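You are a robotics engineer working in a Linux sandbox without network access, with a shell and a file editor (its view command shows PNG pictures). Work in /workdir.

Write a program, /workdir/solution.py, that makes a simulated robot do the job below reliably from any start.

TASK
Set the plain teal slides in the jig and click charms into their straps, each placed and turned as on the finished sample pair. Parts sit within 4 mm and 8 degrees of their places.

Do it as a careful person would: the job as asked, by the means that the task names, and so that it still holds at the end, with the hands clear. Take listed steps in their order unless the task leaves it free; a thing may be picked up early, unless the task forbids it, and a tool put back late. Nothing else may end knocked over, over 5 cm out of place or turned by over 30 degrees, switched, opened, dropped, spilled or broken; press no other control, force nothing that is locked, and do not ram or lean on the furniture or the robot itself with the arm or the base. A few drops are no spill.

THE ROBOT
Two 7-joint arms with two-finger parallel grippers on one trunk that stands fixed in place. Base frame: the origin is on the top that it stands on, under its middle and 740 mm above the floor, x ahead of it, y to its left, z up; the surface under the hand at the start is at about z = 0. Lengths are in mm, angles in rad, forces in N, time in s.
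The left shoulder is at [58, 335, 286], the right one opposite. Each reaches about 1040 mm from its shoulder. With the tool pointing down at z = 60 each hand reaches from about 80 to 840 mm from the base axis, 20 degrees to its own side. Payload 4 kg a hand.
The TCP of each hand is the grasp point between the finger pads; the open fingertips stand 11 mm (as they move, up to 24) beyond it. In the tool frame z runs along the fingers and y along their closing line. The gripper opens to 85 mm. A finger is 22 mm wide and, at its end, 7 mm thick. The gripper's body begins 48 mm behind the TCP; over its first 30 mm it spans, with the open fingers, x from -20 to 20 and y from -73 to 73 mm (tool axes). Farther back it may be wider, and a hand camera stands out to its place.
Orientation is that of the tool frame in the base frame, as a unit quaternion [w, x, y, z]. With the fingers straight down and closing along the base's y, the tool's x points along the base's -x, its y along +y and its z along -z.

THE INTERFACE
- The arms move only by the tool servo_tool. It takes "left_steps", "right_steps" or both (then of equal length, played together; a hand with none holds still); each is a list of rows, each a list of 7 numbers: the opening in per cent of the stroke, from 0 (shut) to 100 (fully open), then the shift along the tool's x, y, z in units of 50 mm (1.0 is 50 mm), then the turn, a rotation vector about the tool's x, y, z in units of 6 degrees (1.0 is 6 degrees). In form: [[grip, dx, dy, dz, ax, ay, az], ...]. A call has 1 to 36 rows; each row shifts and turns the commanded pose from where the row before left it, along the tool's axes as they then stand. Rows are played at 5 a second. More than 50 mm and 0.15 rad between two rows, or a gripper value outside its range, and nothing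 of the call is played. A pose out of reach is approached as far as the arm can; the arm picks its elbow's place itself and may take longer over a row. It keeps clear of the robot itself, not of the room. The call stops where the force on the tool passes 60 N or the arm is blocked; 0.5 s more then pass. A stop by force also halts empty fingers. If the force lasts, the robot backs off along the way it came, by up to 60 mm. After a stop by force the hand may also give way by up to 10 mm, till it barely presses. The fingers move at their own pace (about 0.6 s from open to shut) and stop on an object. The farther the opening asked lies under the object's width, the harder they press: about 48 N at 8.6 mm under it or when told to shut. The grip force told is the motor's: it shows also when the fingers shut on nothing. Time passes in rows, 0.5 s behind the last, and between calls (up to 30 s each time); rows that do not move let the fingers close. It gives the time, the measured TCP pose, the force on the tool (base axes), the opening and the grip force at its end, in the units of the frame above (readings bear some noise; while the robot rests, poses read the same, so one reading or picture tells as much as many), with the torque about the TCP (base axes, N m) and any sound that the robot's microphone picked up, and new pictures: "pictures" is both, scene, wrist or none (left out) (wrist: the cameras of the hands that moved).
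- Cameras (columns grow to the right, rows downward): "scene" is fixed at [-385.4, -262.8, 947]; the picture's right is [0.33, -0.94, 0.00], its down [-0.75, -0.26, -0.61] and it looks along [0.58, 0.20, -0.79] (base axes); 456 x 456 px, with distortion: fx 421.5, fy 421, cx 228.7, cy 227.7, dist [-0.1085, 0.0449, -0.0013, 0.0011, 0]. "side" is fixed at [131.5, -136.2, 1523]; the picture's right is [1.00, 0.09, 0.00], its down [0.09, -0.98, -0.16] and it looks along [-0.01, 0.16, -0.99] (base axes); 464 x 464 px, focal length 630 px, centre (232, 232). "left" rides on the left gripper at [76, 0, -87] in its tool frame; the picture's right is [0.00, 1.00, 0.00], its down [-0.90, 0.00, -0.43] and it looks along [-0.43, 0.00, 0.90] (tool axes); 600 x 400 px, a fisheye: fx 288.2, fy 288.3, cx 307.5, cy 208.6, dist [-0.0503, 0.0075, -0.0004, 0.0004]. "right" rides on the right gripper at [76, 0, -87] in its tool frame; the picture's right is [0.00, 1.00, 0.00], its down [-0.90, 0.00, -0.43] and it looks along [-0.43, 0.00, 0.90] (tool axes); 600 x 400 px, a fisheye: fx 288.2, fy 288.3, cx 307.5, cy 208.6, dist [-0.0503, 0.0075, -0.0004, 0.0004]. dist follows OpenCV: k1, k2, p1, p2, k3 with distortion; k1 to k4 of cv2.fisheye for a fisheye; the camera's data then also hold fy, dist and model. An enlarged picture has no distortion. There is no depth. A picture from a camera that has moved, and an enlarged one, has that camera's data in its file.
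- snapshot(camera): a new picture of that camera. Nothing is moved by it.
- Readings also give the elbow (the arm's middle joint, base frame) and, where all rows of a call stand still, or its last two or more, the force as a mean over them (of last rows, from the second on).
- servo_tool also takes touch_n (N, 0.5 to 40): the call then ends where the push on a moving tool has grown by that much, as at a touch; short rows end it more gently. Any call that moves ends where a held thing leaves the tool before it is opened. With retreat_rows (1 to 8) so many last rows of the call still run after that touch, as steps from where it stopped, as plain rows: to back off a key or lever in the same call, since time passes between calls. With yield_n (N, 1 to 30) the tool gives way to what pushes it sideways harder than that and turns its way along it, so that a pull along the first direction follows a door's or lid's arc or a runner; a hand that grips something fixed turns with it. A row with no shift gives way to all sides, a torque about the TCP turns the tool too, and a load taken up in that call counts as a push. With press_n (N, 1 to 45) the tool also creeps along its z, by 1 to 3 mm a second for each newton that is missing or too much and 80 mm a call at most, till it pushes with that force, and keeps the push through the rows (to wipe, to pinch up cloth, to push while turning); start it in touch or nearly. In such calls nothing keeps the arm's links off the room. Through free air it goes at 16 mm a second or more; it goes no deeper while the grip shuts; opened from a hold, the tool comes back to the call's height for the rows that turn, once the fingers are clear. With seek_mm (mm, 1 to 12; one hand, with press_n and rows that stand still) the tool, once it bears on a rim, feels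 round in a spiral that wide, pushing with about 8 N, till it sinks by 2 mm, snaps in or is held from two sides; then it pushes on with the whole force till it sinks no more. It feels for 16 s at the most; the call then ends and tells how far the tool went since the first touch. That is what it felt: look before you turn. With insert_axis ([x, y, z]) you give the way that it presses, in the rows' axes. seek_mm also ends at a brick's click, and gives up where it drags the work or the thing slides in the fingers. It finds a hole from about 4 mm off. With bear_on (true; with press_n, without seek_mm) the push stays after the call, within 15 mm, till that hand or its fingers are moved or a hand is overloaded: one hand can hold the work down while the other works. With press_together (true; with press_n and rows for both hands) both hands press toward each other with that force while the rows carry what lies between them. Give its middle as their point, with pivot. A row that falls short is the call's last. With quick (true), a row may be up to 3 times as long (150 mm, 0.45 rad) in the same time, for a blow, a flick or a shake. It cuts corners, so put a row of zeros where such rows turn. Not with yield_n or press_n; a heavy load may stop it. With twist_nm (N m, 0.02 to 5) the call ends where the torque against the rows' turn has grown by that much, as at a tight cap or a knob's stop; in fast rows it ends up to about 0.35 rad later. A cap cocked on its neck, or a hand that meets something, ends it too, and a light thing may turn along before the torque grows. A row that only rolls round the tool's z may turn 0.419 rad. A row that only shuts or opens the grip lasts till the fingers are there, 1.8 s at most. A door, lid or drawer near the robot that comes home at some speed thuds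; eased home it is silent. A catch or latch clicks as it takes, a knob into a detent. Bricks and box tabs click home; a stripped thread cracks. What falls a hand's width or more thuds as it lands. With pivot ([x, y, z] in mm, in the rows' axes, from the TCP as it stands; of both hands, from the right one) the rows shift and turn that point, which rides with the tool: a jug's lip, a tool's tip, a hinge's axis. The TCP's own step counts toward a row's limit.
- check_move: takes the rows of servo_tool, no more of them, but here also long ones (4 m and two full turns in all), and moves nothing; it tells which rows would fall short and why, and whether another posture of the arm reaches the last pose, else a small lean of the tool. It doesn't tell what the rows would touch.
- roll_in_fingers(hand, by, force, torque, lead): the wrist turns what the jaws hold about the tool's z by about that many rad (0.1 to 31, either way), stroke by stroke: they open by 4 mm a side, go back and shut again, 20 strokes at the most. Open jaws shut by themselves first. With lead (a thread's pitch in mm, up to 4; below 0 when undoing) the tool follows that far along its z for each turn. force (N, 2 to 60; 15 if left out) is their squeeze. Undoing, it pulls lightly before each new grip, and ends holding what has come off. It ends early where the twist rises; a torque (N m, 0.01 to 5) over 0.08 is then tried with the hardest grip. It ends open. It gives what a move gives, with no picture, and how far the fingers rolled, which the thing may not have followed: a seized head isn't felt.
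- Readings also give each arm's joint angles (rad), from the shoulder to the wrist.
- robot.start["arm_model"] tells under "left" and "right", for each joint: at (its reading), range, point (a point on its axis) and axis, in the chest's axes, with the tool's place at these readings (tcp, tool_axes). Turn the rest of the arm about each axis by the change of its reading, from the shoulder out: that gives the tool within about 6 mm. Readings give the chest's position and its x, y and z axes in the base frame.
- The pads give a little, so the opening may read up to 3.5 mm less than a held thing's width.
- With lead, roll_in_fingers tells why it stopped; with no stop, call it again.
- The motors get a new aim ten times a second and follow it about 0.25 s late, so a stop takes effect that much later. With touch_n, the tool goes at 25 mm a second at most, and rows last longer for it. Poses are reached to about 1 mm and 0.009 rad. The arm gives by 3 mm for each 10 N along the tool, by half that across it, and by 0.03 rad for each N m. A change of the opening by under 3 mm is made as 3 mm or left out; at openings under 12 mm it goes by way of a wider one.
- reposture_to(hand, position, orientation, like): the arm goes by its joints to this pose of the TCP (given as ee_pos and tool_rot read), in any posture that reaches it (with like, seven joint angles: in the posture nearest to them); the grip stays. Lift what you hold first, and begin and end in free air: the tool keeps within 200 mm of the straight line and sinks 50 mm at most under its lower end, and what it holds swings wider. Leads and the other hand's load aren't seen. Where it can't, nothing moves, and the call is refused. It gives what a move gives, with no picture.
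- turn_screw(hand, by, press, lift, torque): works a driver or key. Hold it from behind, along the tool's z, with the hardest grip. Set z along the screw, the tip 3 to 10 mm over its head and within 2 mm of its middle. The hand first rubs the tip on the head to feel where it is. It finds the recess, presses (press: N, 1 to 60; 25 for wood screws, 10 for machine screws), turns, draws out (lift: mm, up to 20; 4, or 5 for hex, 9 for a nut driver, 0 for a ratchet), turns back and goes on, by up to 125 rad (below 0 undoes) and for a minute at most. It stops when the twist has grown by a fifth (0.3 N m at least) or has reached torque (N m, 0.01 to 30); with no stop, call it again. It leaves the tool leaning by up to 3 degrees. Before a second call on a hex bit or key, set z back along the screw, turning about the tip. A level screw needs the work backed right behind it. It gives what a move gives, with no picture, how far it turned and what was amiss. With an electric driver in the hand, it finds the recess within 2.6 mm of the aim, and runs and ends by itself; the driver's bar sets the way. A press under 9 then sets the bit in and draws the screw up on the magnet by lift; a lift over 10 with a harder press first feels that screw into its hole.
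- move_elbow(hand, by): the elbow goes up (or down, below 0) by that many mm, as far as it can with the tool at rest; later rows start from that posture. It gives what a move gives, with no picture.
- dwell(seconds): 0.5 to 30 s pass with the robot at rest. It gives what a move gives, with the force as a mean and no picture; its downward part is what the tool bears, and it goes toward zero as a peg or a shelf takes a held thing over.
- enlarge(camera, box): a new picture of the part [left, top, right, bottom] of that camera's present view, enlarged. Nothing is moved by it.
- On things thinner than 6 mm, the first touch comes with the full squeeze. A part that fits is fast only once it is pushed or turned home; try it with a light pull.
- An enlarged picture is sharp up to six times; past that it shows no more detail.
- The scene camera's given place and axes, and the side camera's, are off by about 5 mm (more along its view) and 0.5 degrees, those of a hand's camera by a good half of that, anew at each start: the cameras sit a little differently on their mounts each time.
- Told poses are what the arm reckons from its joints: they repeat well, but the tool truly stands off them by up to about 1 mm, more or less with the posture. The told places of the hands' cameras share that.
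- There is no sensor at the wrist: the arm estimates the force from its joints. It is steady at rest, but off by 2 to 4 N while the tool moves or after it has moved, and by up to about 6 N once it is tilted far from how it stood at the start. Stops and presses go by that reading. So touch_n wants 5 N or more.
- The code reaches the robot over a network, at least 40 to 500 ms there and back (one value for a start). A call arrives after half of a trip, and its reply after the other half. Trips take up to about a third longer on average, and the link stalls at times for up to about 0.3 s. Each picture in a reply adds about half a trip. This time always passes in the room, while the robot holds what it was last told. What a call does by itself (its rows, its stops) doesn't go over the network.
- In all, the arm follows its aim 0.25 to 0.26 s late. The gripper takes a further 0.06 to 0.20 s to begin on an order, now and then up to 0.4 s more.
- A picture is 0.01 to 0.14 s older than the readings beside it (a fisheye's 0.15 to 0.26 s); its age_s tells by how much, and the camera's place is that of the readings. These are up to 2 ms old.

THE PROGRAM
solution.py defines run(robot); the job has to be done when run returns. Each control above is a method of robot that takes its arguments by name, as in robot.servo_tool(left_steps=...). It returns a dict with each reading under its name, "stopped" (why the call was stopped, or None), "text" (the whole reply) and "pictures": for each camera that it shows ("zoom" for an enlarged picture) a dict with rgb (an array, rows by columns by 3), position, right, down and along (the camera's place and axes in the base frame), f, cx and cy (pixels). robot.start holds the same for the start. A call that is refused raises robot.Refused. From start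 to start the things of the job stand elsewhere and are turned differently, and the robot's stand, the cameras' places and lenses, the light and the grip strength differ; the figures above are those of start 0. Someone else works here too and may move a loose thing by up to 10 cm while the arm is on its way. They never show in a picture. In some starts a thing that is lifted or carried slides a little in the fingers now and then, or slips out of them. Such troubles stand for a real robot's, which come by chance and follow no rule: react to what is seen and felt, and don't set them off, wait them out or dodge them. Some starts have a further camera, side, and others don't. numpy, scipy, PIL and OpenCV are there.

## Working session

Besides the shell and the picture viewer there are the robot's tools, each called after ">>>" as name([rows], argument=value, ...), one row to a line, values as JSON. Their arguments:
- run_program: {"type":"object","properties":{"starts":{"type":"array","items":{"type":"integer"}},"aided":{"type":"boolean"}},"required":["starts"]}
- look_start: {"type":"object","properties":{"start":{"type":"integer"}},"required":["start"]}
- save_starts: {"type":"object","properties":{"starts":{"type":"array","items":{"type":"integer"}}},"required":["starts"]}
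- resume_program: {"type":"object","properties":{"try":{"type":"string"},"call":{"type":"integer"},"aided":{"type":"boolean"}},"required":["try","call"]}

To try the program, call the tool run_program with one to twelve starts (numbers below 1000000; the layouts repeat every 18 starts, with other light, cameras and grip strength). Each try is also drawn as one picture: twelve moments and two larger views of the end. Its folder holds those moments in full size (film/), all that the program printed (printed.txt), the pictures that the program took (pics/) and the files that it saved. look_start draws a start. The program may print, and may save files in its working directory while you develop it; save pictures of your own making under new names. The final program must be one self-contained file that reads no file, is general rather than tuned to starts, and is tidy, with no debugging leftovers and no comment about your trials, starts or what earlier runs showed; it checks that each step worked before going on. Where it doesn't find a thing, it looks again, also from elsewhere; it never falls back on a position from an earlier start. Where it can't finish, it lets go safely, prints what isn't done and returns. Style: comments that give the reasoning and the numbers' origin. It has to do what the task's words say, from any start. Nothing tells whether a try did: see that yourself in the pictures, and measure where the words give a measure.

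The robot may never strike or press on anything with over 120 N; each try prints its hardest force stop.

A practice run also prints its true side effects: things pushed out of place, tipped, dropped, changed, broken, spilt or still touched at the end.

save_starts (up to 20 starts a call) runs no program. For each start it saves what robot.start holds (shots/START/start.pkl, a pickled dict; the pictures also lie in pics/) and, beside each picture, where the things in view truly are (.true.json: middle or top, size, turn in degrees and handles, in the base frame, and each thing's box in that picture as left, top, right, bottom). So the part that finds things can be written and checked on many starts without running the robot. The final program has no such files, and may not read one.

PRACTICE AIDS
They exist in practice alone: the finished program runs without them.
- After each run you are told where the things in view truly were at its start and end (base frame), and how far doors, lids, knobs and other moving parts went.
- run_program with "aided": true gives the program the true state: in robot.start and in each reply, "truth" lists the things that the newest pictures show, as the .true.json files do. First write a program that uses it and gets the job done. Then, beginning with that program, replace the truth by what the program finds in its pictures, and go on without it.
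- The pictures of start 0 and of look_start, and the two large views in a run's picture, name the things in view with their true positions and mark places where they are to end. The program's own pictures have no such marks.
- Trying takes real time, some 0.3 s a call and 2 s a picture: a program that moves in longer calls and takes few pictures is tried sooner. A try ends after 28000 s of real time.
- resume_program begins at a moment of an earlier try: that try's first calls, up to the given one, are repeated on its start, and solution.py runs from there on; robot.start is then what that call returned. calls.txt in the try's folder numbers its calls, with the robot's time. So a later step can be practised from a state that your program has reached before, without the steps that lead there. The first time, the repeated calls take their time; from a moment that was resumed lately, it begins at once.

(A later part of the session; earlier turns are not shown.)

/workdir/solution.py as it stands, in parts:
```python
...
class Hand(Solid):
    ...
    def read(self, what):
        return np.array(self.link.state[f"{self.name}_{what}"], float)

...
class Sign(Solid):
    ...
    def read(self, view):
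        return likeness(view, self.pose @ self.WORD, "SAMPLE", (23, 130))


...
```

```bash
cd /workdir; cat dev/p8_job.py
```

```text
# ---------------------------------------------------------------------------------------------
# The job
# ---------------------------------------------------------------------------------------------

class Socket:
    """A hole in a plain slide, with the charm that the sample has there."""

    def __init__(self, slides, side, shape, place):
        self.slides, self.side, self.shape, self.clicked = slides, side, shape, False
        self.places = place @ flat_pose(0, 0, 0, np.arange(shape.symmetry) * 2 * np.pi / shape.symmetry)
        self.face = edges_of([carry(place, at_height(shape.outline, HEAD))], 1.0)
        self.name = f"the {shape.name} charm on the {Slide.FEET[side].lower()} slide"

    @property
    def goals(self):
        return self.slides[self.side].pose @ self.places

    def offset(self, pose):
        """How far a charm is from its place here, in mm and in degrees."""
        off = inv(self.goals) @ pose
        return norm(pos(off[0])), deg(norm(rotvec(rot(off))).min())

    def distance_to(self, points, far):
        """Once filled it counts as a solid, which goes wherever its slide goes."""
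        if self.side not in self.slides:
            return np.full(len(points), float(far))
        return Charm(self.shape, self.goals[0]).distance_to(points, far)


class Job:
    ATTEMPTS = 6
    PROUD = 1.2     # a peg drops into the strap until the head is this far above it
    LEVEL = (3, 3, 0.01), (1e-4, 1e-4, 0.02)    # how far a thing that stands flat may be off

    def __init__(self, robot):
        self.link, self.room = Link(robot), Room()
        self.hands = [Hand(self.link, self.room, name) for name in ("left", "right")]
        self.survey, self.planner = Survey(self.room, self.hands), Planner(self.room, self.hands)
        self.jig = self.rack = None
        self.slides, self.samples, self.seated = {}, {}, set()      # by side
        self.charms, self.sockets = [], []      # the charms are those that are still loose
        self.subject = None     # the thing that is being handled
        self.last_seen = None   # where a thing was that has to be looked for again

    # ---- knowing where things are

    def look_round(self):
        survey = self.survey
        for hand in self.hands:
            hand.park()
        for hand in self.hands:
            hand.calibrate()
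        ahead = np.array([330.0, 0, 0])
        survey.scan(ahead, 400, 480)
        self.jig = survey.find("jig", survey.jig_at, ahead)
        middle = pos(self.jig.pose)
        while len(self.slides) + len(self.samples) < 4:
            self.find_slide(middle)
        for sample in self.samples.values():
            self.room.add(Solid(sample.pose, (-118, -69, 0), (118, 69, MAT)))
        with suppress(Trouble):     # the job can be done without these two
            self.rack = survey.find("rack", survey.rack_at, middle)
        with suppress(Trouble):
            survey.find("sign", survey.sign_at, pos(self.samples[-1].pose))
        for side, sample in self.samples.items():
            self.sockets += [Socket(self.slides, side, *item) for item in survey.read_sample(sample)]
        # Wide shapes go in first, while the fingers have room on the strap.
        self.sockets.sort(key=lambda socket: list(SHAPES).index(socket.shape.name))
        for shape in SHAPES.values():
            with suppress(Trouble):
                self.find_charms(shape, middle)
        if self.rack:
            for hole in carry(self.rack.pose, Rack.HOLES[self.rack.taken]):
                if self.room.distance(hole[None] + MIDDLE, (self.rack,)) > 0:
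                    self.room.add(Rod(hole, hole + (HEAD + 1) * EZ, 15))    # a charm for other work

    def find_slide(self, near):
        slide = self.survey.find("slide", self.survey.slide_at, near)
        (self.samples if slide.finished and slide.side not in self.samples else self.slides)[slide.side] = slide
        note("slide", slide.side, slide.finished, pos(slide.pose), deg(yaw_of(slide.pose)))

    def loose(self, shape):
        return [charm for charm in self.charms if charm.shape is shape]

    def find_charms(self, shape, near):
        """Finds as many of a shape as the open holes ask for."""
        while len(self.loose(shape)) < sum(s.shape is shape and not s.clicked for s in self.sockets):
            self.charms.append(self.survey.find(shape.name, partial(self.survey.charm_at, shape), near))

    def forget(self, thing):
        """A thing that slipped, toppled or was moved has to be found anew."""
        self.last_seen, self.subject = pos(thing.pose) * (1, 1, 0), None
        for known in (self.room.solids, self.survey.bases, self.charms):
            if thing in known:
                known.remove(thing)
        if isinstance(thing, Slide):
            del self.slides[thing.side]
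            self.seated.discard(thing.side)

    def look_again(self):
        """Looks round where the lost thing was, farther than the 100 mm that it may have been moved."""
        near = pos(self.jig.pose) if self.last_seen is None else self.last_seen
        self.last_seen = None
        self.survey.start_afresh()
        with suppress(Trouble):
            self.survey.scan(near, 170, 380)
        return near

    def refit(self, view, thing, doubt, edges=None):
        """Corrects a thing's pose by one picture; False if it isn't there."""
        # Charms and holes have crisp edges; the rounded ones of the larger things are less sure.
        reaches = (3, 2, 1.2, 0.7, 0.6) if isinstance(thing, Charm) or edges is not None else (6, 4, 2.5, 1.5, 1.5)
        faces = [socket.face for socket in self.sockets
                 if socket.clicked and self.slides.get(socket.side) is thing and edges is None]

        def visible(_, pose):
            e = thing.edges(view, pose) if edges is None else edges
            points = carry(pose, e[:, :3])
            sight = points[:, None] + unit(view.eye - points)[:, None] * np.arange(1.5, 90, 2.5)[:, None]
            clear = self.room.distance(sight, (thing,), 5.0).min(1) > 0.4
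            return np.vstack([e[view.shows(points) & clear], *faces])

        if len(visible(view, thing.pose)) < 20:     # hidden: what was known has to do
            note("refit", thing, "hidden")
            return True
        pose, share = thing.pose, 0.0
        for tries, aside in enumerate([(0, 0), *circle(2.8, n=6)]):     # a fit may lock on to the wrong edges
            start = moved(thing.pose, rot(view.pose)[:, :2] @ aside)
            fit = fit_pose(visible, [view], start, reaches, doubt, thing.pose)
            if fit[1] > share + 0.03:
                pose, share = fit
            if share > 0.8:
                break
        # One picture tells distance poorly, to about 1.5 mm: trust only what goes beyond that.
        if isinstance(thing, Charm):
            ray = unit(pos(pose) - view.eye)
            pose = moved(pose, -ray * np.clip(0.7 * ray @ (pos(pose) - pos(thing.pose)), -1.5, 1.5))
        note("refit", thing, pos(pose) - pos(thing.pose), deg(rotvec(rot(pose) @ rot(thing.pose).T)), round(share, 2), len(visible(view, pose)), tries)
        keep(view, visible(view, pose), pose)
        if share > 0.5:
            thing.pose = pose
        return share > 0.5

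    def confirm(self, hand, thing):
        """Makes sure that a charm or a slide is where it is thought to be, and how exactly."""
        if isinstance(thing, Charm):
            there = self.refit(hand.look(carry(thing.pose, MIDDLE[None])[0], 24), thing, (2, 0.3))
        else:
            there = self.refit(hand.look(carry(thing.pose, HOLES).mean(0), 70), thing, (4, 0.05))
        if not there:
            raise Trouble(f"the {thing.name} is not where it was")
        if hand.load is thing:
            hand.grasp = inv(hand.pose) @ thing.pose

    # ---- handling

    def take(self, hold, thing):
        hand, self.subject = hold.hand, thing
        hand.width = hold.width
        note("take", thing, hand.name, round(hold.score, 2), "lean", deg(np.arccos(-0.99999 * (thing.pose @ hold.pose)[2, 2])).round(), "width", round(hold.width, 1))
        self.survey.make_way(hand)
        hand.set_opening(hold.width + SPARE)
        hand.travel(thing.pose @ hold.pose @ shift(0, 0, -thing.STANDOFF))
        self.confirm(hand, thing)
        goal = thing.pose @ hold.pose
        hand.go_straight(goal @ shift(0, 0, -thing.STANDOFF / 2))
        if (short := hand.feel_to(goal)) > 2.5:
            raise Trouble(f"the fingers met something {short:.1f} mm short of the {thing.name}")
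        hand.set_opening(thing.SQUEEZE)
        note("shut", short, hand.gap, hand.read("gripper_force"))
        if not (hand.holding and hold.width - hold.give < hand.gap < hold.width + 3.5):
            raise Trouble(f"the fingers shut to {hand.gap:.1f} mm on the {thing.name}")
        hand.load, hand.grasp = thing, inv(hand.pose) @ thing.pose

    def pick_up(self, hold, thing):
        """Takes a thing and lifts it; returns where it was."""
        self.take(hold, thing)
        place = thing.pose
        hold.hand.go_straight(moved(hold.hand.pose, LIFT * EZ), step=10)
        return place

    def release(self, hand):
        back = shift(0, 0, -hand.load.STANDOFF)
        hand.let_go()
        hand.go_straight(hand.pose @ back, step=12)

    def set_down(self, hand):
        """Lays what a hand holds on another free part of the table, in easy reach of both arms."""
        thing = hand.load
        skin = carry(thing.pose, thing.skin) - pos(thing.pose)
        spots = grid(np.arange(140, 600, 30), np.arange(-600, 601, 30), [0.0])
        room = self.room.distance(spots, (thing, *self.hands), 200.0) - norm(skin[:, :2]).max()
        way = norm((spots - pos(thing.pose))[:, :2])
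        strain = sum(np.abs(norm((spots - other.arm.shoulder)[:, :2]) - 450) for other in self.hands)
        cost = np.where((room > 20) & (way > 100), (way + strain) / 400 - np.minimum(room, 75) / 20, np.inf)
        for i in np.argsort(cost)[:12]:
            poses = pose_of(turn(EZ, np.arange(8) * np.pi / 4) @ rot(thing.pose), spots[i] - skin[:, 2].min() * EZ)
            tools = moved(poses @ inv(hand.grasp), 20 * EZ)
            q, slack = hand.postures(tools)
            good = (slack > 0.1) & (hand.clearance(tools) > 12)
            if good.any():
                with suppress(NoWay):
                    hand.travel(tools[good][np.argmin(np.abs(q[good] - hand.q).sum(1))])
                    break
        hand.feel_to(moved(hand.pose, -EZ * (carry(thing.pose, thing.skin)[:, 2].min() + 1)))
        self.release(hand)
        self.forget(thing)

    # ---- the slides

    def bare(self, side):
        return not any(socket.clicked for socket in self.sockets if socket.side == side)

    def misfit(self, slide):
        """A slide's pose in its pocket.  One picture shows both, so the camera's errors cancel."""
        self.subject = slide
        view, = self.survey.look(pos(slide.pose) + Slide.LIP * EZ, 135, 300)
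        if not (self.refit(view, slide, self.LEVEL) and self.refit(view, self.jig, self.LEVEL)):
            raise Trouble(f"the {slide.name} is not to be seen in its pocket")
        self.subject = None
        off = inv(self.jig.pocket(slide.side)) @ slide.pose
        note("misfit", slide, pos(off), deg(yaw_of(off)), "abs", pos(slide.pose), pos(self.jig.pose))
        return off

    def move_slide(self, slide, pocket, off):
        """Takes a slide to its pocket, or shifts it there by its misfit; True if it went down into it."""
        bare = self.bare(slide.side)
        holds = (self.planner.slide_holds(slide, (slide.pose, pocket), bare)
                 or self.planner.slide_holds(slide, (slide.pose,), bare))
        if not holds:
            raise Trouble(f"no hand reaches the {slide.name}")
        hand, start = holds[0].hand, self.pick_up(holds[0], slide)
        if len(holds[0].places) == 1:       # the other hand has to finish this
            self.set_down(hand)
            return False
        goal = pocket if off is None else flat_pose(*pos(start)[:2], Jig.TOP, yaw_of(start)) @ inv(off)
        hand.travel(moved(goal, LIFT * EZ) @ inv(hand.grasp))
        slide.squash = hand.gap / np.ptp(STRAP_ENDS) if bare else 1.0
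        self.confirm(hand, slide)
        slide.squash = 1.0
        tool = goal @ inv(hand.grasp)
        hand.go_straight(moved(tool, 9 * EZ), step=10)
        short = hand.feel_to(moved(tool, -3 * EZ))
        note("seat short", short)
        self.release(hand)
        slide.pose, self.subject = goal, None
        return short < 5.5      # on the rim it stands 5 mm higher

    def seat(self, side):
        """Sets a slide in its pocket.  That has some play, so a look has to find it in the middle."""
        down, marks = True, np.vstack([HOLES, np.zeros(3)])
        for allowed in np.linspace(2.4 if self.bare(side) else 3, 3.4, 6):      # of the job's 4 mm; a look errs by 0.6
            while side not in self.slides:
                self.find_slide(self.look_again())
            slide, pocket, off = self.slides[side], self.jig.pocket(side), None
            if norm(carry(slide.pose, marks) - carry(pocket, marks)).max() < 12:
                off = self.misfit(slide)
                if down and norm(carry(off, marks) - marks).max() < allowed:
                    self.seated.add(side)
                    if slide not in self.survey.bases:
                        self.survey.bases.append(slide)
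                    return
            down = self.move_slide(slide, pocket, off)
        raise Trouble(f"the {Slide.FEET[side].lower()} slide won't sit in its pocket")

    # ---- the charms

    def insert(self, hand, base, goal):
        """Stands the held charm in a hole of a strap or of the rack."""
        charm, place = hand.load, inv(base.pose) @ goal
        hand.travel(moved(goal, LIFT * EZ) @ inv(hand.grasp))
        self.confirm(hand, charm)
        view = hand.look(pos(goal), 52)
        if not self.refit(view, base, self.LEVEL, base.RINGS):
            if base is not self.rack:
                self.seated.discard(base.side)
            raise Trouble("the hole is not where it was")
        # The peg's tip finds the hole from 1.5 mm off.  A miss is likeliest along the line of sight.
        sight = unit((pos(goal) - view.eye) * (1, 1, 0))
        for aside in [np.zeros(3), *(turn(EZ, rad([0, 180, 60, 240, 120, 300])) @ sight * 2.4)]:
            tool = moved(base.pose @ place, aside) @ inv(hand.grasp)
            hand.go_straight(moved(tool, (PEG + 4) * EZ), step=10)
            short = hand.feel_to(tool)
            note("insert short", short, hand.read("force"), aside)
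            if short < PEG - 3:
                break
            hand.go_straight(moved(hand.pose, 6 * EZ))
        else:
            raise Trouble(f"the {charm.name} missed its hole")
        self.release(hand)
        charm.pose = moved(base.pose @ place, EZ * self.PROUD * (base is not self.rack))
        self.confirm(hand, charm)
        self.subject = None

    def rack_places(self):
        """Upright poses in the rack's roomiest holes."""
        if not self.rack:
            return []
        holes = carry(self.rack.pose, Rack.HOLES)
        room = self.room.distance(holes + 30 * EZ, (self.rack, *self.hands), 90.0)
        free = self.room.distance(holes + MIDDLE, (self.rack, *self.hands)) > 20
        best = [i for i in np.argsort(-room) if free[i]][:3]
        return list(pose_of(turn(EZ, np.arange(8) * np.pi / 4)[:, None], holes[best]).reshape(-1, 4, 4))

    def in_rack(self, charm):
        return charm.pose[2, 2] > 0.95 and norm(carry(self.rack.pose, Rack.HOLES) - pos(charm.pose)).min() < 4

    def hand_over(self, charm, give, take, meeting):
        self.pick_up(give, charm)
        give.hand.travel(meeting @ inv(give.hand.grasp))
        self.take(take, charm)
        self.release(give.hand)
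        give.hand.park()

    def bring(self, socket, charms):
        """Takes one of these charms to the socket, or else a step nearer to it."""
        planner, shape = self.planner, socket.shape
        targets = [(self.slides[socket.side], socket.goals), (self.rack, self.rack_places())]

        def best(options):
            return max(options, key=lambda option: option[0].score, default=None)

        for base, goals in targets:
            loose = [c for c in charms if base is not self.rack or not self.in_rack(c)]
            if option := best((hold, c) for c in loose for hold in planner.holds(c, head_grips(shape, 45), [c.pose], goals)[:1]):
                hold, charm = option
                note("plan: direct to", base)
                self.pick_up(hold, charm)
                return self.insert(hold.hand, base, hold.places[1])
        for (base, goals), charm in product(targets, charms):
            if plan := planner.handover(charm, goals):
                note("plan: handover to", base)
                self.hand_over(charm, *plan)
                return self.insert(plan[1].hand, base, plan[1].places[0])
        if option := best((hold, c) for c in charms for hold in planner.holds(c, pinches(c), [c.pose])[:1]):
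            note("plan: relocate")
            self.pick_up(*option)
            return self.set_down(option[0].hand)
        self.survey.scan(pos(charms[0].pose), 240, 450)     # bare table beside it may give the hand more room
        raise Trouble(f"the fingers find no room round the {shape.name} charm")

    def press(self, charm):
        """Pushes a charm home with shut fingertips, by steps, until it snaps."""
        level = pose_of(p=carry(charm.pose, (HEAD + EMBLEM) * EZ[None])[0])
        tools = pose_of(turn(EZ, np.arange(12) * np.pi / 6) @ DOWN, fingertip(0) * EZ)
        holds = self.planner.feasible([Hold(0, None, tool, 0, 0, [moved(level, 3 * EZ)]) for tool in tools], charm)
        if not holds:
            raise Trouble(f"no hand can press the {charm.name}")
        hold = max(holds, key=lambda hold: hold.score - min(1, hold.hand.error(level @ hold.pose) / 200))
        hand, touch, snaps, self.subject = hold.hand, level @ hold.pose, self.link.snaps, charm
        self.survey.make_way(hand)
        hand.width = 0.0
        hand.set_opening(0)
        hand.travel(moved(touch, 12 * EZ))
        hand.feel_to(moved(touch, -3 * EZ))
        for force in (20, 28, 36, 45):      # push fits take 5 to 45 N
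            if self.link.snaps == snaps:
                hand.play(hand.aim[None], rest=5, press_n=force)
                note("press", force, (pos(hand.pose) - pos(touch)).round(1), hand.read("force"), self.link.snaps - snaps)
        # The aim has crept on below the tool, so part of the way back only takes up the slack.
        hand.play(straight(hand.aim, moved(hand.aim, 50 * EZ), 10), rest=1)
        if self.link.snaps == snaps:
            raise Trouble(f"the {charm.name} did not click")
        self.subject = None

    def fill(self, socket):
        for _ in range(12):
            if socket.side not in self.seated:
                self.seat(socket.side)
            if self.last_seen is not None or not self.loose(socket.shape):
                with suppress(Missing) if self.loose(socket.shape) else nullcontext():
                    self.find_charms(socket.shape, self.look_again())
            charms = self.loose(socket.shape)
            near = [charm for charm in charms if socket.offset(charm.pose)[0] < 20]
            if near:
                distance, angle = socket.offset(near[0].pose)
                note("offset", round(distance, 1), round(angle, 1))
                if distance < 3.5 and angle < 5:
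                    self.press(near[0])
                    self.charms.remove(near[0])
                    self.room.solids[self.room.solids.index(near[0])] = socket
                    socket.clicked = True
                    return
            self.bring(socket, near or charms)
        raise Trouble(f"{socket.name} won't sit right")

    # ---- the whole

    def recover(self):
        """After a mishap: nothing stays in the hands, and nothing is taken for known."""
        for hand in sorted(self.hands, key=lambda hand: hand.load is not None):
            for _ in range(2):
                with suppress(Trouble):
                    if hand.load and hand.holding:
                        self.set_down(hand)
            with suppress(Trouble):
                if not hand.parked and hand.clearance(hand.pose[None])[0] < 15:
                    hand.let_go()
                    hand.go_straight(hand.pose @ shift(0, 0, -45))
            hand.load = None
        if self.subject:
            self.forget(self.subject)

    def persist(self, step, *arguments):
        for attempt in range(self.ATTEMPTS):
            self.planner.whim = 0.6 * attempt
            try:
                return step(*arguments)
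            except Trouble as trouble:
                print(f"Setback: {trouble}.")
                self.recover()
                if isinstance(trouble, Missing):
                    return

    def check(self, side):
        """Looks at a finished slide; returns what is wrong with it."""
        views, faults = self.survey.look_at_strap(self.slides[side]), []
        for socket in self.sockets:
            if socket.side == side and socket.clicked:
                goal = socket.goals[0]
                pose, share = max(search_charm(socket.shape, views, pos(goal) + MIDDLE, upright=True),
                                  key=lambda fit: fit[1])
                angle = deg(wrap(yaw_of(pose) - yaw_of(goal), 2 * np.pi / socket.shape.symmetry))
                note("check", socket.shape.name, pos(pose) - pos(goal), round(angle, 1), round(share, 2))
                if share < 0.5 or abs(angle) > 8:
                    faults.append(f"{socket.name} is not as on the sample")
        return faults

    def work(self):
        """Does what can be done, and returns what is left."""
        self.look_round()
        # The nearer slide goes first, so that the other one need not be carried over it.
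        sides = sorted(self.slides, key=lambda side: norm(pos(self.slides[side].pose) - pos(self.jig.pose)))
        for side in sides:
            self.persist(self.seat, side)
        for socket in self.sockets * 2:     # what fails at first may succeed once other charms are gone
            if not socket.clicked:
                note("=====", socket.name)
                self.persist(self.fill, socket)
        self.seated.clear()     # the pegs may have nudged the slides
        for side in sides:
            self.persist(self.seat, side)
        return ([f"the {Slide.FEET[side].lower()} slide is not in the jig" for side in sides if side not in self.seated]
                + [f"{socket.name} is not clicked in" for socket in self.sockets if not socket.clicked]
                + [fault for side in self.seated for fault in self.check(side)])


def run(robot):
    job = Job(robot)
    try:
        left = job.work()
    except Trouble as trouble:
        left = [f"the job was broken off, as {trouble}"]
    job.recover()
    for hand in job.hands:
        with suppress(Trouble):
            hand.park()
    print("Not done: " + "; ".join(left) + "." if left else "Both slides are finished.")
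```

```bash
cd /workdir; cat dev/full.sh dev/mk.sh dev/sims.sh dev/ed.py; grep -n "note(\|keep(" dev/p*.py | wc -l; awk 'length > 110 {print FILENAME": "FNR": "length}' dev/p*.py; cat /tmp/sim/s_0.txt | tail -5
```

```text
#!/bin/bash
/workdir/dev/mk.sh p1_geom.py p2_parts.py p3_vision.py p4_motion.py p5_things.py p6_survey.py p7_plan.py p8_job.py d_dev.py
#!/bin/bash
cd /workdir/dev; cat "$@" > ../solution.py
#!/bin/bash
# dev/sims.sh tag seed slip layouts...
t=$1; s=$2; p=$3; shift 3; mkdir -p /tmp/sim
echo "$@" | tr ' ' '\n' | xargs -P 2 -I{} sh -c "python /workdir/dev/sim.py {} $s $p > /tmp/sim/${t}_{}.txt 2>&1"
for k in "$@"; do grep -h "NOWAY\|Setback\|SIM\|Not done\|Error\|####\|relocate" /tmp/sim/${t}_$k.txt | cut -c1-220 | uniq -c | sed 's/^ *1 //'; done
def sub(path,old,new,count=1):
    path='/workdir/dev/'+path; s=open(path).read(); assert old in s,(path,old[:60]); open(path,'w').write(s.replace(old,new,count))
def cut(path,a,b,new):
    path='/workdir/dev/'+path; s=open(path).read(); i=s.index(a); j=len(s) if b is None else s.index(b,i); open(path,'w').write(s[:i]+new+s[j:])
20
dev/p4_motion.py: 149: 114
dev/p4_motion.py: 175: 115
dev/p4_motion.py: 295: 111
dev/p4_motion.py: 450: 113
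dev/p4_motion.py: 451: 115
dev/p4_motion.py: 469: 115
dev/p5_things.py: 67: 115
dev/p6_survey.py: 22: 113
dev/p6_survey.py: 25: 113
dev/p6_survey.py: 71: 114
dev/p6_survey.py: 255: 111
dev/p6_survey.py: 295: 112
dev/p7_plan.py: 80: 111
dev/p7_plan.py: 104: 113
dev/p7_plan.py: 167: 117
dev/p7_plan.py: 174: 115
dev/p8_job.py: 81: 112
dev/p8_job.py: 114: 115
dev/p8_job.py: 140: 151
dev/p8_job.py: 162: 166
dev/p8_job.py: 199: 115
dev/p8_job.py: 254: 119
dev/p8_job.py: 327: 129
dev/p8_job.py: 348: 115
dev/p8_job.py: 361: 121
dev/p8_job.py: 445: 120
 202   378 insert short 0.0 [0. 0. 0.] [0. 0. 0.]
 204   382 offset 1.2 0.0
 209   389 press 20 [ 0. -0. -3.] [0. 0. 0.] 0
 210   391 press 28 [ 0. -0. -3.] [0. 0. 0.] 1
 211   393 ===== the star charm on the left slide
```

```bash
cd /workdir; cat dev/sim.py
```

```text
"""python dev/sim.py layout [seed] [slip]: the job's planning against a kinematic stand-in, with the truth for vision."""
import sys,pickle,time,os,traceback
os.environ['OMP_NUM_THREADS']=os.environ['OPENBLAS_NUM_THREADS']='1'
for p in 'p1_geom p2_parts p3_vision p4_motion p5_things p6_survey p7_plan p8_job'.split():
    exec(compile(open(f'/workdir/dev/{p}.py').read(),f'/workdir/dev/{p}.py','exec'))
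from scipy.spatial import ConvexHull
np.set_printoptions(precision=2,suppress=True,linewidth=200)
TRUTH=pickle.load(open('/workdir/data/truth.pkl','rb'))
QUIET=False
def note(*a):
    if not QUIET: print('%4d %5.0f'%(SIM.calls,SIM.clock),*[getattr(x,'name',type(x).__name__) if isinstance(x,Solid) else x for x in [round(float(y),2) if isinstance(y,float) else y for y in a]],flush=True)
def keep(*a): pass
@lru_cache(None)
def rests(name):
    sh=SHAPES[name]; P=np.vstack([sh.skin]+[at_height(sh.rim,z) for z in(0,HEAD)]); h=ConvexHull(P); com=np.r_[sh.rim.mean(0),3.9]; out=[]
    for eq,tri in zip(h.equations,h.simplices):
        n=eq[:3]; foot=com-n*(n@com+eq[3]); A=np.vstack([P[tri].T,np.ones(3)]); w=np.linalg.lstsq(A,np.r_[foot,1],rcond=None)[0]
        if w.min()>-0.02 and not any(n@m>0.995 for m,_ in out): out.append((n,-eq[3]))
    return out
def rest_pose(name,xy,rng,tilt=None,yaw=None,mid=None):
    R_=rests(name); sh=SHAPES[name]; opts=[]
    for n,d in R_:
        R=turn(np.cross(n,-EZ)+1e-9*EX,np.arccos(np.clip(-n[2],-1,1)))
        c=rng.random()*(60 if tilt is None else 1)+(d*4 if tilt is None else abs(deg(np.arccos(np.clip(R[2,2],-1,1)))-tilt)+3*abs(d+R[2,2]*0.85-mid))
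        opts.append((c,R,d))
    _,R,d=min(opts,key=lambda o:o[0])
    a=rng.uniform(0,6.28) if yaw is None or np.hypot(R[0,0],R[1,0])<0.3 else rad(yaw)-np.arctan2(R[1,0],R[0,0])
    return pose_of(turn(EZ,a)@R,(*xy,d))
class Sim:
    class Refused(Exception): pass
    def __init__(s,k,seed=0,slip=0):
        s.start=pickle.load(open(f'/workdir/shots/{k}/start.pkl','rb')); s.rng=np.random.default_rng(seed); s.slip=slip; st=s.start
        chest=pose_of(Rotation.from_matrix(np.transpose(st["chest axes"])).as_matrix(),st["chest position"])
        s.arm={h:Arm(st['arm_model'][h],chest) for h in('left','right')}
        for h in s.arm: s.arm[h].low,s.arm[h].high=np.transpose(st['arm_model'][h]['range'])
        pass; s.q={h:np.array(st[f'{h}_joint angles']) for h in s.arm}
        s.aim={h:s.tool(h) for h in s.arm}; s.gap={h:85. for h in s.arm}; s.width={h:0 for h in s.arm}; s.clock=0; s.calls=0; s.t={}
        T=TRUTH[k]; by=lambda w:[t for t in T if w in t['name']]
        J=(np.array(by('charm rack')[0]['centre'])-(5,-205,7)) if by('charm rack') else np.array(by('finished left')[0]['centre'])-(265,53,38) if by('finished left') else np.array(by('sample sign')[0]['centre'])-(274,-220,46)
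        s.J=J; P=pose_of(p=J); s.things={'jig':[Jig(P)],'rack':[Rack(P@shift(5,-205,0))],'sign':[Sign(P@flat_pose(270,-220,0,0))],'slide':[]}
        s.things['rack'][0].taken=norm(Rack.HOLES[:,None,:2]-[(50,25),(100,-25)]).min(1)<1
        for side,w in((1,'left'),(-1,'right')):
            t=by(f'plain teal {w}')[0]; a=Slide(flat_pose(*t['centre'][:2],0,rad(t['yaw']+90)),side); pass
            b=Slide(P@shift(265,53*side,0),side); b.finished=True; s.things['slide']+=[a,b]
        for n in SHAPES:
            s.things[n]=[]
            for t in by(n):
                for i in range(200):
                    p=rest_pose(n,t['centre'][:2],s.rng,t['tilt'] if i<100 else None,t['yaw'] if seed==0 and i==0 else None,t['centre'][2])
                    if t['tilt']<8 and t['centre'][2]>12: p=moved(p,EZ*(14-p[2,3]))
                    if t['tilt']<8 or min(b.distance_to(carry(p,SHAPES[n].skin)).min() for b in(s.things['jig'][0],s.things['rack'][0]))>-1.5: break
                s.things[n].append(Charm(SHAPES[n],p))
        s.start.update(s.reply())
    def tool(s,h): return s.arm[h].forward(s.q[h][None])[0][0]
    def reply(s,text='',stopped=None):
        s.calls+=1; r=dict(text=text,stopped=stopped,clock=s.clock)
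        if s.clock>4000: raise RuntimeError('time')
        for h in s.arm:
            T=s.tool(h); r.update({f'{h}_ee_pos':pos(T),f'{h}_tool_rot':np.roll(Rotation.from_matrix(rot(T)).as_quat(),1),f'{h}_joint angles':s.q[h].copy(),f'{h}_finger_gap':s.gap[h],f'{h}_force':np.zeros(3),f'{h}_gripper_force':48*(s.width[h]>0)})
        return r
    def spend(s,what,t): s.clock+=t; s.t[what]=s.t.get(what,0)+t
    def snapshot(s,camera): return dict(pictures=pickle.load(open('/workdir/shots/%d/start.pkl'%K,'rb'))['pictures'],text='')
    def check_move(s,**k): s.spend('check',.3); return s.reply()
    def servo_tool(s,touch_n=None,press_n=None,**k):
        (h,rows),=[(n[:-6],np.array(v)) for n,v in k.items() if n.endswith('_steps')]; a=s.arm[h]; s.spend('servo',.8)
        assert len(rows)<=36 and norm(rows[:,1:4]).max()<=1.0001 and rad(6)*norm(rows[:,4:]).max()<=0.1501,rows
        hand=next(x for x in JOB.hands if x.name==h)
        for r in rows:
            s.aim[h]=s.aim[h]@pose_of(from_rotvec(rad(6)*r[4:]),50*r[1:4]); q=s.q[h]
            for _ in range(3): q=np.clip(a.settle(q[None],s.aim[h][None],2)[0][0],a.low,a.high)
            s.spend('servo',max(.2,np.abs(q-s.q[h]).max()/1.0)); s.q[h]=q
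            if r[0]*.85>s.width[h]+1: s.width[h]=0
            s.gap[h]=max(r[0]*.85,s.width[h])
            if hand.load and s.width[h] and norm(r[1:4])>.3 and s.rng.random()<s.slip:
                hand.load.drop=pos(s.aim[h]).copy(); s.width[h]=0; s.gap[h]=r[0]*.85; s.aim[h]=s.tool(h); note('SLIP')
                return s.reply(stopped=f'stopped in row 3 ({h} hand): the held thing left the tool')
        if norm(pos(s.tool(h))-pos(s.aim[h]))>3: s.aim[h]=s.tool(h); note('SIM: fell short',h,s.q[h])
        return s.reply('heard: snap' if press_n and press_n>25 else '')
    def move_elbow(s,hand,by):
        a,q,T=s.arm[hand],s.q[hand],s.tool(hand)[None]; z=lambda q:a.joints(q[None])[0,1,2]; z0=z(q)
        for _ in range(300):
            _,ax,pt=a.forward(q[None]); Jm=np.concatenate([np.cross(ax,pos(T)[:,None]-pt)/300,ax],2)[0]; n=np.linalg.svd(Jm.T)[2][-1]*.03
            c=[a.settle((q+sg*n)[None],T,2)[0][0] for sg in(1,-1)]; c=max(c,key=lambda c:z(c)*np.sign(by))
            if (z(c)-z(q))*np.sign(by)<0.01 or abs(z(c)-z0)>abs(by) or np.minimum(c-a.low,a.high-c).min()<0.02: break
            q=c
        s.spend('elbow',1+np.abs(q-s.q[hand]).max()/.4); s.q[hand]=q; return s.reply()
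    def reposture_to(s,hand,position,orientation,like):
        T=pose_of(Rotation.from_quat(np.roll(orientation,-1)).as_matrix(),position); q=s.arm[hand].settle(np.array([like]),T[None],8)[0][0]
        s.spend('reposture',1+np.abs(q-s.q[hand]).max()/.33); s.q[hand]=q; s.aim[hand]=T; return s.reply()
# ---- truth for vision
class Blind:
    def __init__(s,eye,point,radius): s.eye,s.point,s.radius=eye,point,radius
    def hsv(s,P):
        ok=(norm(P-s.point)<s.radius)&~((P[...,1]<SIM.J[1]-440)&(P[...,0]>SIM.J[0]-130)); return 0*ok,0*ok,1.*ok
Hand.look=lambda self,point,radius:(SIM.spend('look',.4),Blind(pos(self.pose@self.mount),point,radius))[1]
Hand.calibrate=lambda self:True
def _find(self,name,confirm,near):
    c=[t for t in SIM.things[name] if t not in self.room.solids]
    if not c: raise Missing(name)
    t=min(c,key=lambda t:norm(pos(t.pose)-near))
    if name in SHAPES: self.look(pos(t.pose),32,225,2)
    else:
        r=max(140,norm(np.array(CUES[name].size))/2+25); self.look(pos(t.pose),r,2.2*r)
    if name in('jig','rack'): self.bases.append(t)
    return self.room.add(t)
Survey.find=_find
def _read(self,sample):
    self.look_at_strap(sample); names={1:'flower fish heart star',-1:'fish heart star flower'}[sample.side].split()
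    for n,h in zip(names,HOLES): self.room.add(Charm(SHAPES[n],sample.pose@flat_pose(*(h+MAT*EZ),-np.pi/2)))
    return [(SHAPES[n],flat_pose(*h,-np.pi/2)) for n,h in zip(names,HOLES)]
Survey.read_sample=_read
Job.refit=lambda self,*a,**k:True
Job.check=lambda self,side:(self.survey.look_at_strap(self.slides[side]),[])[1]
def fit_pose(edges,views,pose,*a,**k): return pose,1.0
_take=Job.take
def take(self,hold,thing,*a,**k):
    so=hold.hand.set_opening
    def set_opening(o):
        if o<hold.width-1: SIM.width[hold.hand.name]=hold.width if thing in self.charms else 48
        so(o)
    hold.hand.set_opening=set_opening
    try: return _take(self,hold,thing,*a,**k)
    finally: del hold.hand.set_opening
Job.take=take
_forget=Job.forget
def forget(self,thing):
    held=thing in self.charms; _forget(self,thing); T=thing.pose
    if held and (hasattr(thing,'drop') or T[2,3]<40):
        for i in range(100):
            p=rest_pose(thing.shape.name,T[:2,3]+SIM.rng.normal(size=2)*(3+i/2+10*hasattr(thing,'drop')),SIM.rng); sk=carry(p,thing.skin)
            if self.room.distance(sk,self.hands).min()>0: break
            if hasattr(thing,'drop') and self.room.distance(sk,(*self.hands,self.rack)).min()>0 and self.rack.distance_to(sk).max()<0.1: p=moved(p,14*EZ); break
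        thing.pose=p
    elif not held and T[2,3]>12: thing.pose=flat_pose(*T[:2,3],0,yaw_of(T))
    thing.__dict__.pop('drop',0)
Job.forget=forget
_init=Job.__init__
def init(self,robot):
    global JOB; JOB=self; _init(self,robot)
Job.__init__=init
_leg=Hand.leg
def leg(self,goal):
    r=_leg(self,goal)
    if r is None:
        posture=self.arm.posture(goal[None],self.q[4]/2)[0][0]
        SIM.fails=getattr(SIM,'fails',0)+1
        print('NOWAY',self.name,'q',self.q,'to',posture,pos(self.aim).round(),pos(goal).round(),'clear',self.clearance(np.array([self.aim,goal])),self.arm_clearance(np.array([self.q,posture])))
        for path in islice(self.routes(goal,posture),8):
            qs=self.arm.follow(self.q,path); n=len(self.foresee(path)); why='limit'
            if n<len(qs)-1:
                b=self.arm.links(qs[n+1][None])[0]; d=[((s.distance_to(b[:,:3],200.)-b[:,3]).min().round(),type(s).__name__,pos(getattr(s,'pose',np.eye(4))).round()) for s in self.room.solids if s not in(self,*self.stand,self.load)]
                why=min(d,key=lambda x:x[0]),self.arm_clearance(qs[n+1][None])
            print('    ',n,len(path),round(pos(path)[:,2].max()),qs[n],why)
        if SIM.fails>int(os.environ.get('MAXFAIL',12)): raise RuntimeError('too many')
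    return r
Hand.leg=leg
_travel=Hand.travel
def travel(self,goal):
    try: return _travel(self,goal)
    except Trouble as t:
        if "can't reach" in str(t): q,sl=self.arm.posture(goal[None]); print('SIM unreachable',self.name,pos(goal),goal[:3,2],q[0],sl,self.arm_clearance(q),[h.parked for h in JOB.hands])
        raise
Hand.travel=travel
def play(k,seed=0,slip=0):
    global SIM,K; K=k; SIM=Sim(k,seed,slip); t=time.process_time()
    try: run(SIM)
    except Exception: traceback.print_exc(file=sys.stdout)
    print(f'#### layout {k} seed {seed}: clock {SIM.clock:.0f} calls {SIM.calls} cpu {time.process_time()-t:.0f}',{a:round(b) for a,b in SIM.t.items()},flush=True)
if __name__=='__main__':
    play(int(sys.argv[1]),int(sys.argv[2]) if len(sys.argv)>2 else 0,float(sys.argv[3]) if len(sys.argv)>3 else 0)
```

```bash
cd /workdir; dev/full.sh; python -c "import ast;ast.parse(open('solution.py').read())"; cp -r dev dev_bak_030
```

```text
(no output)
```

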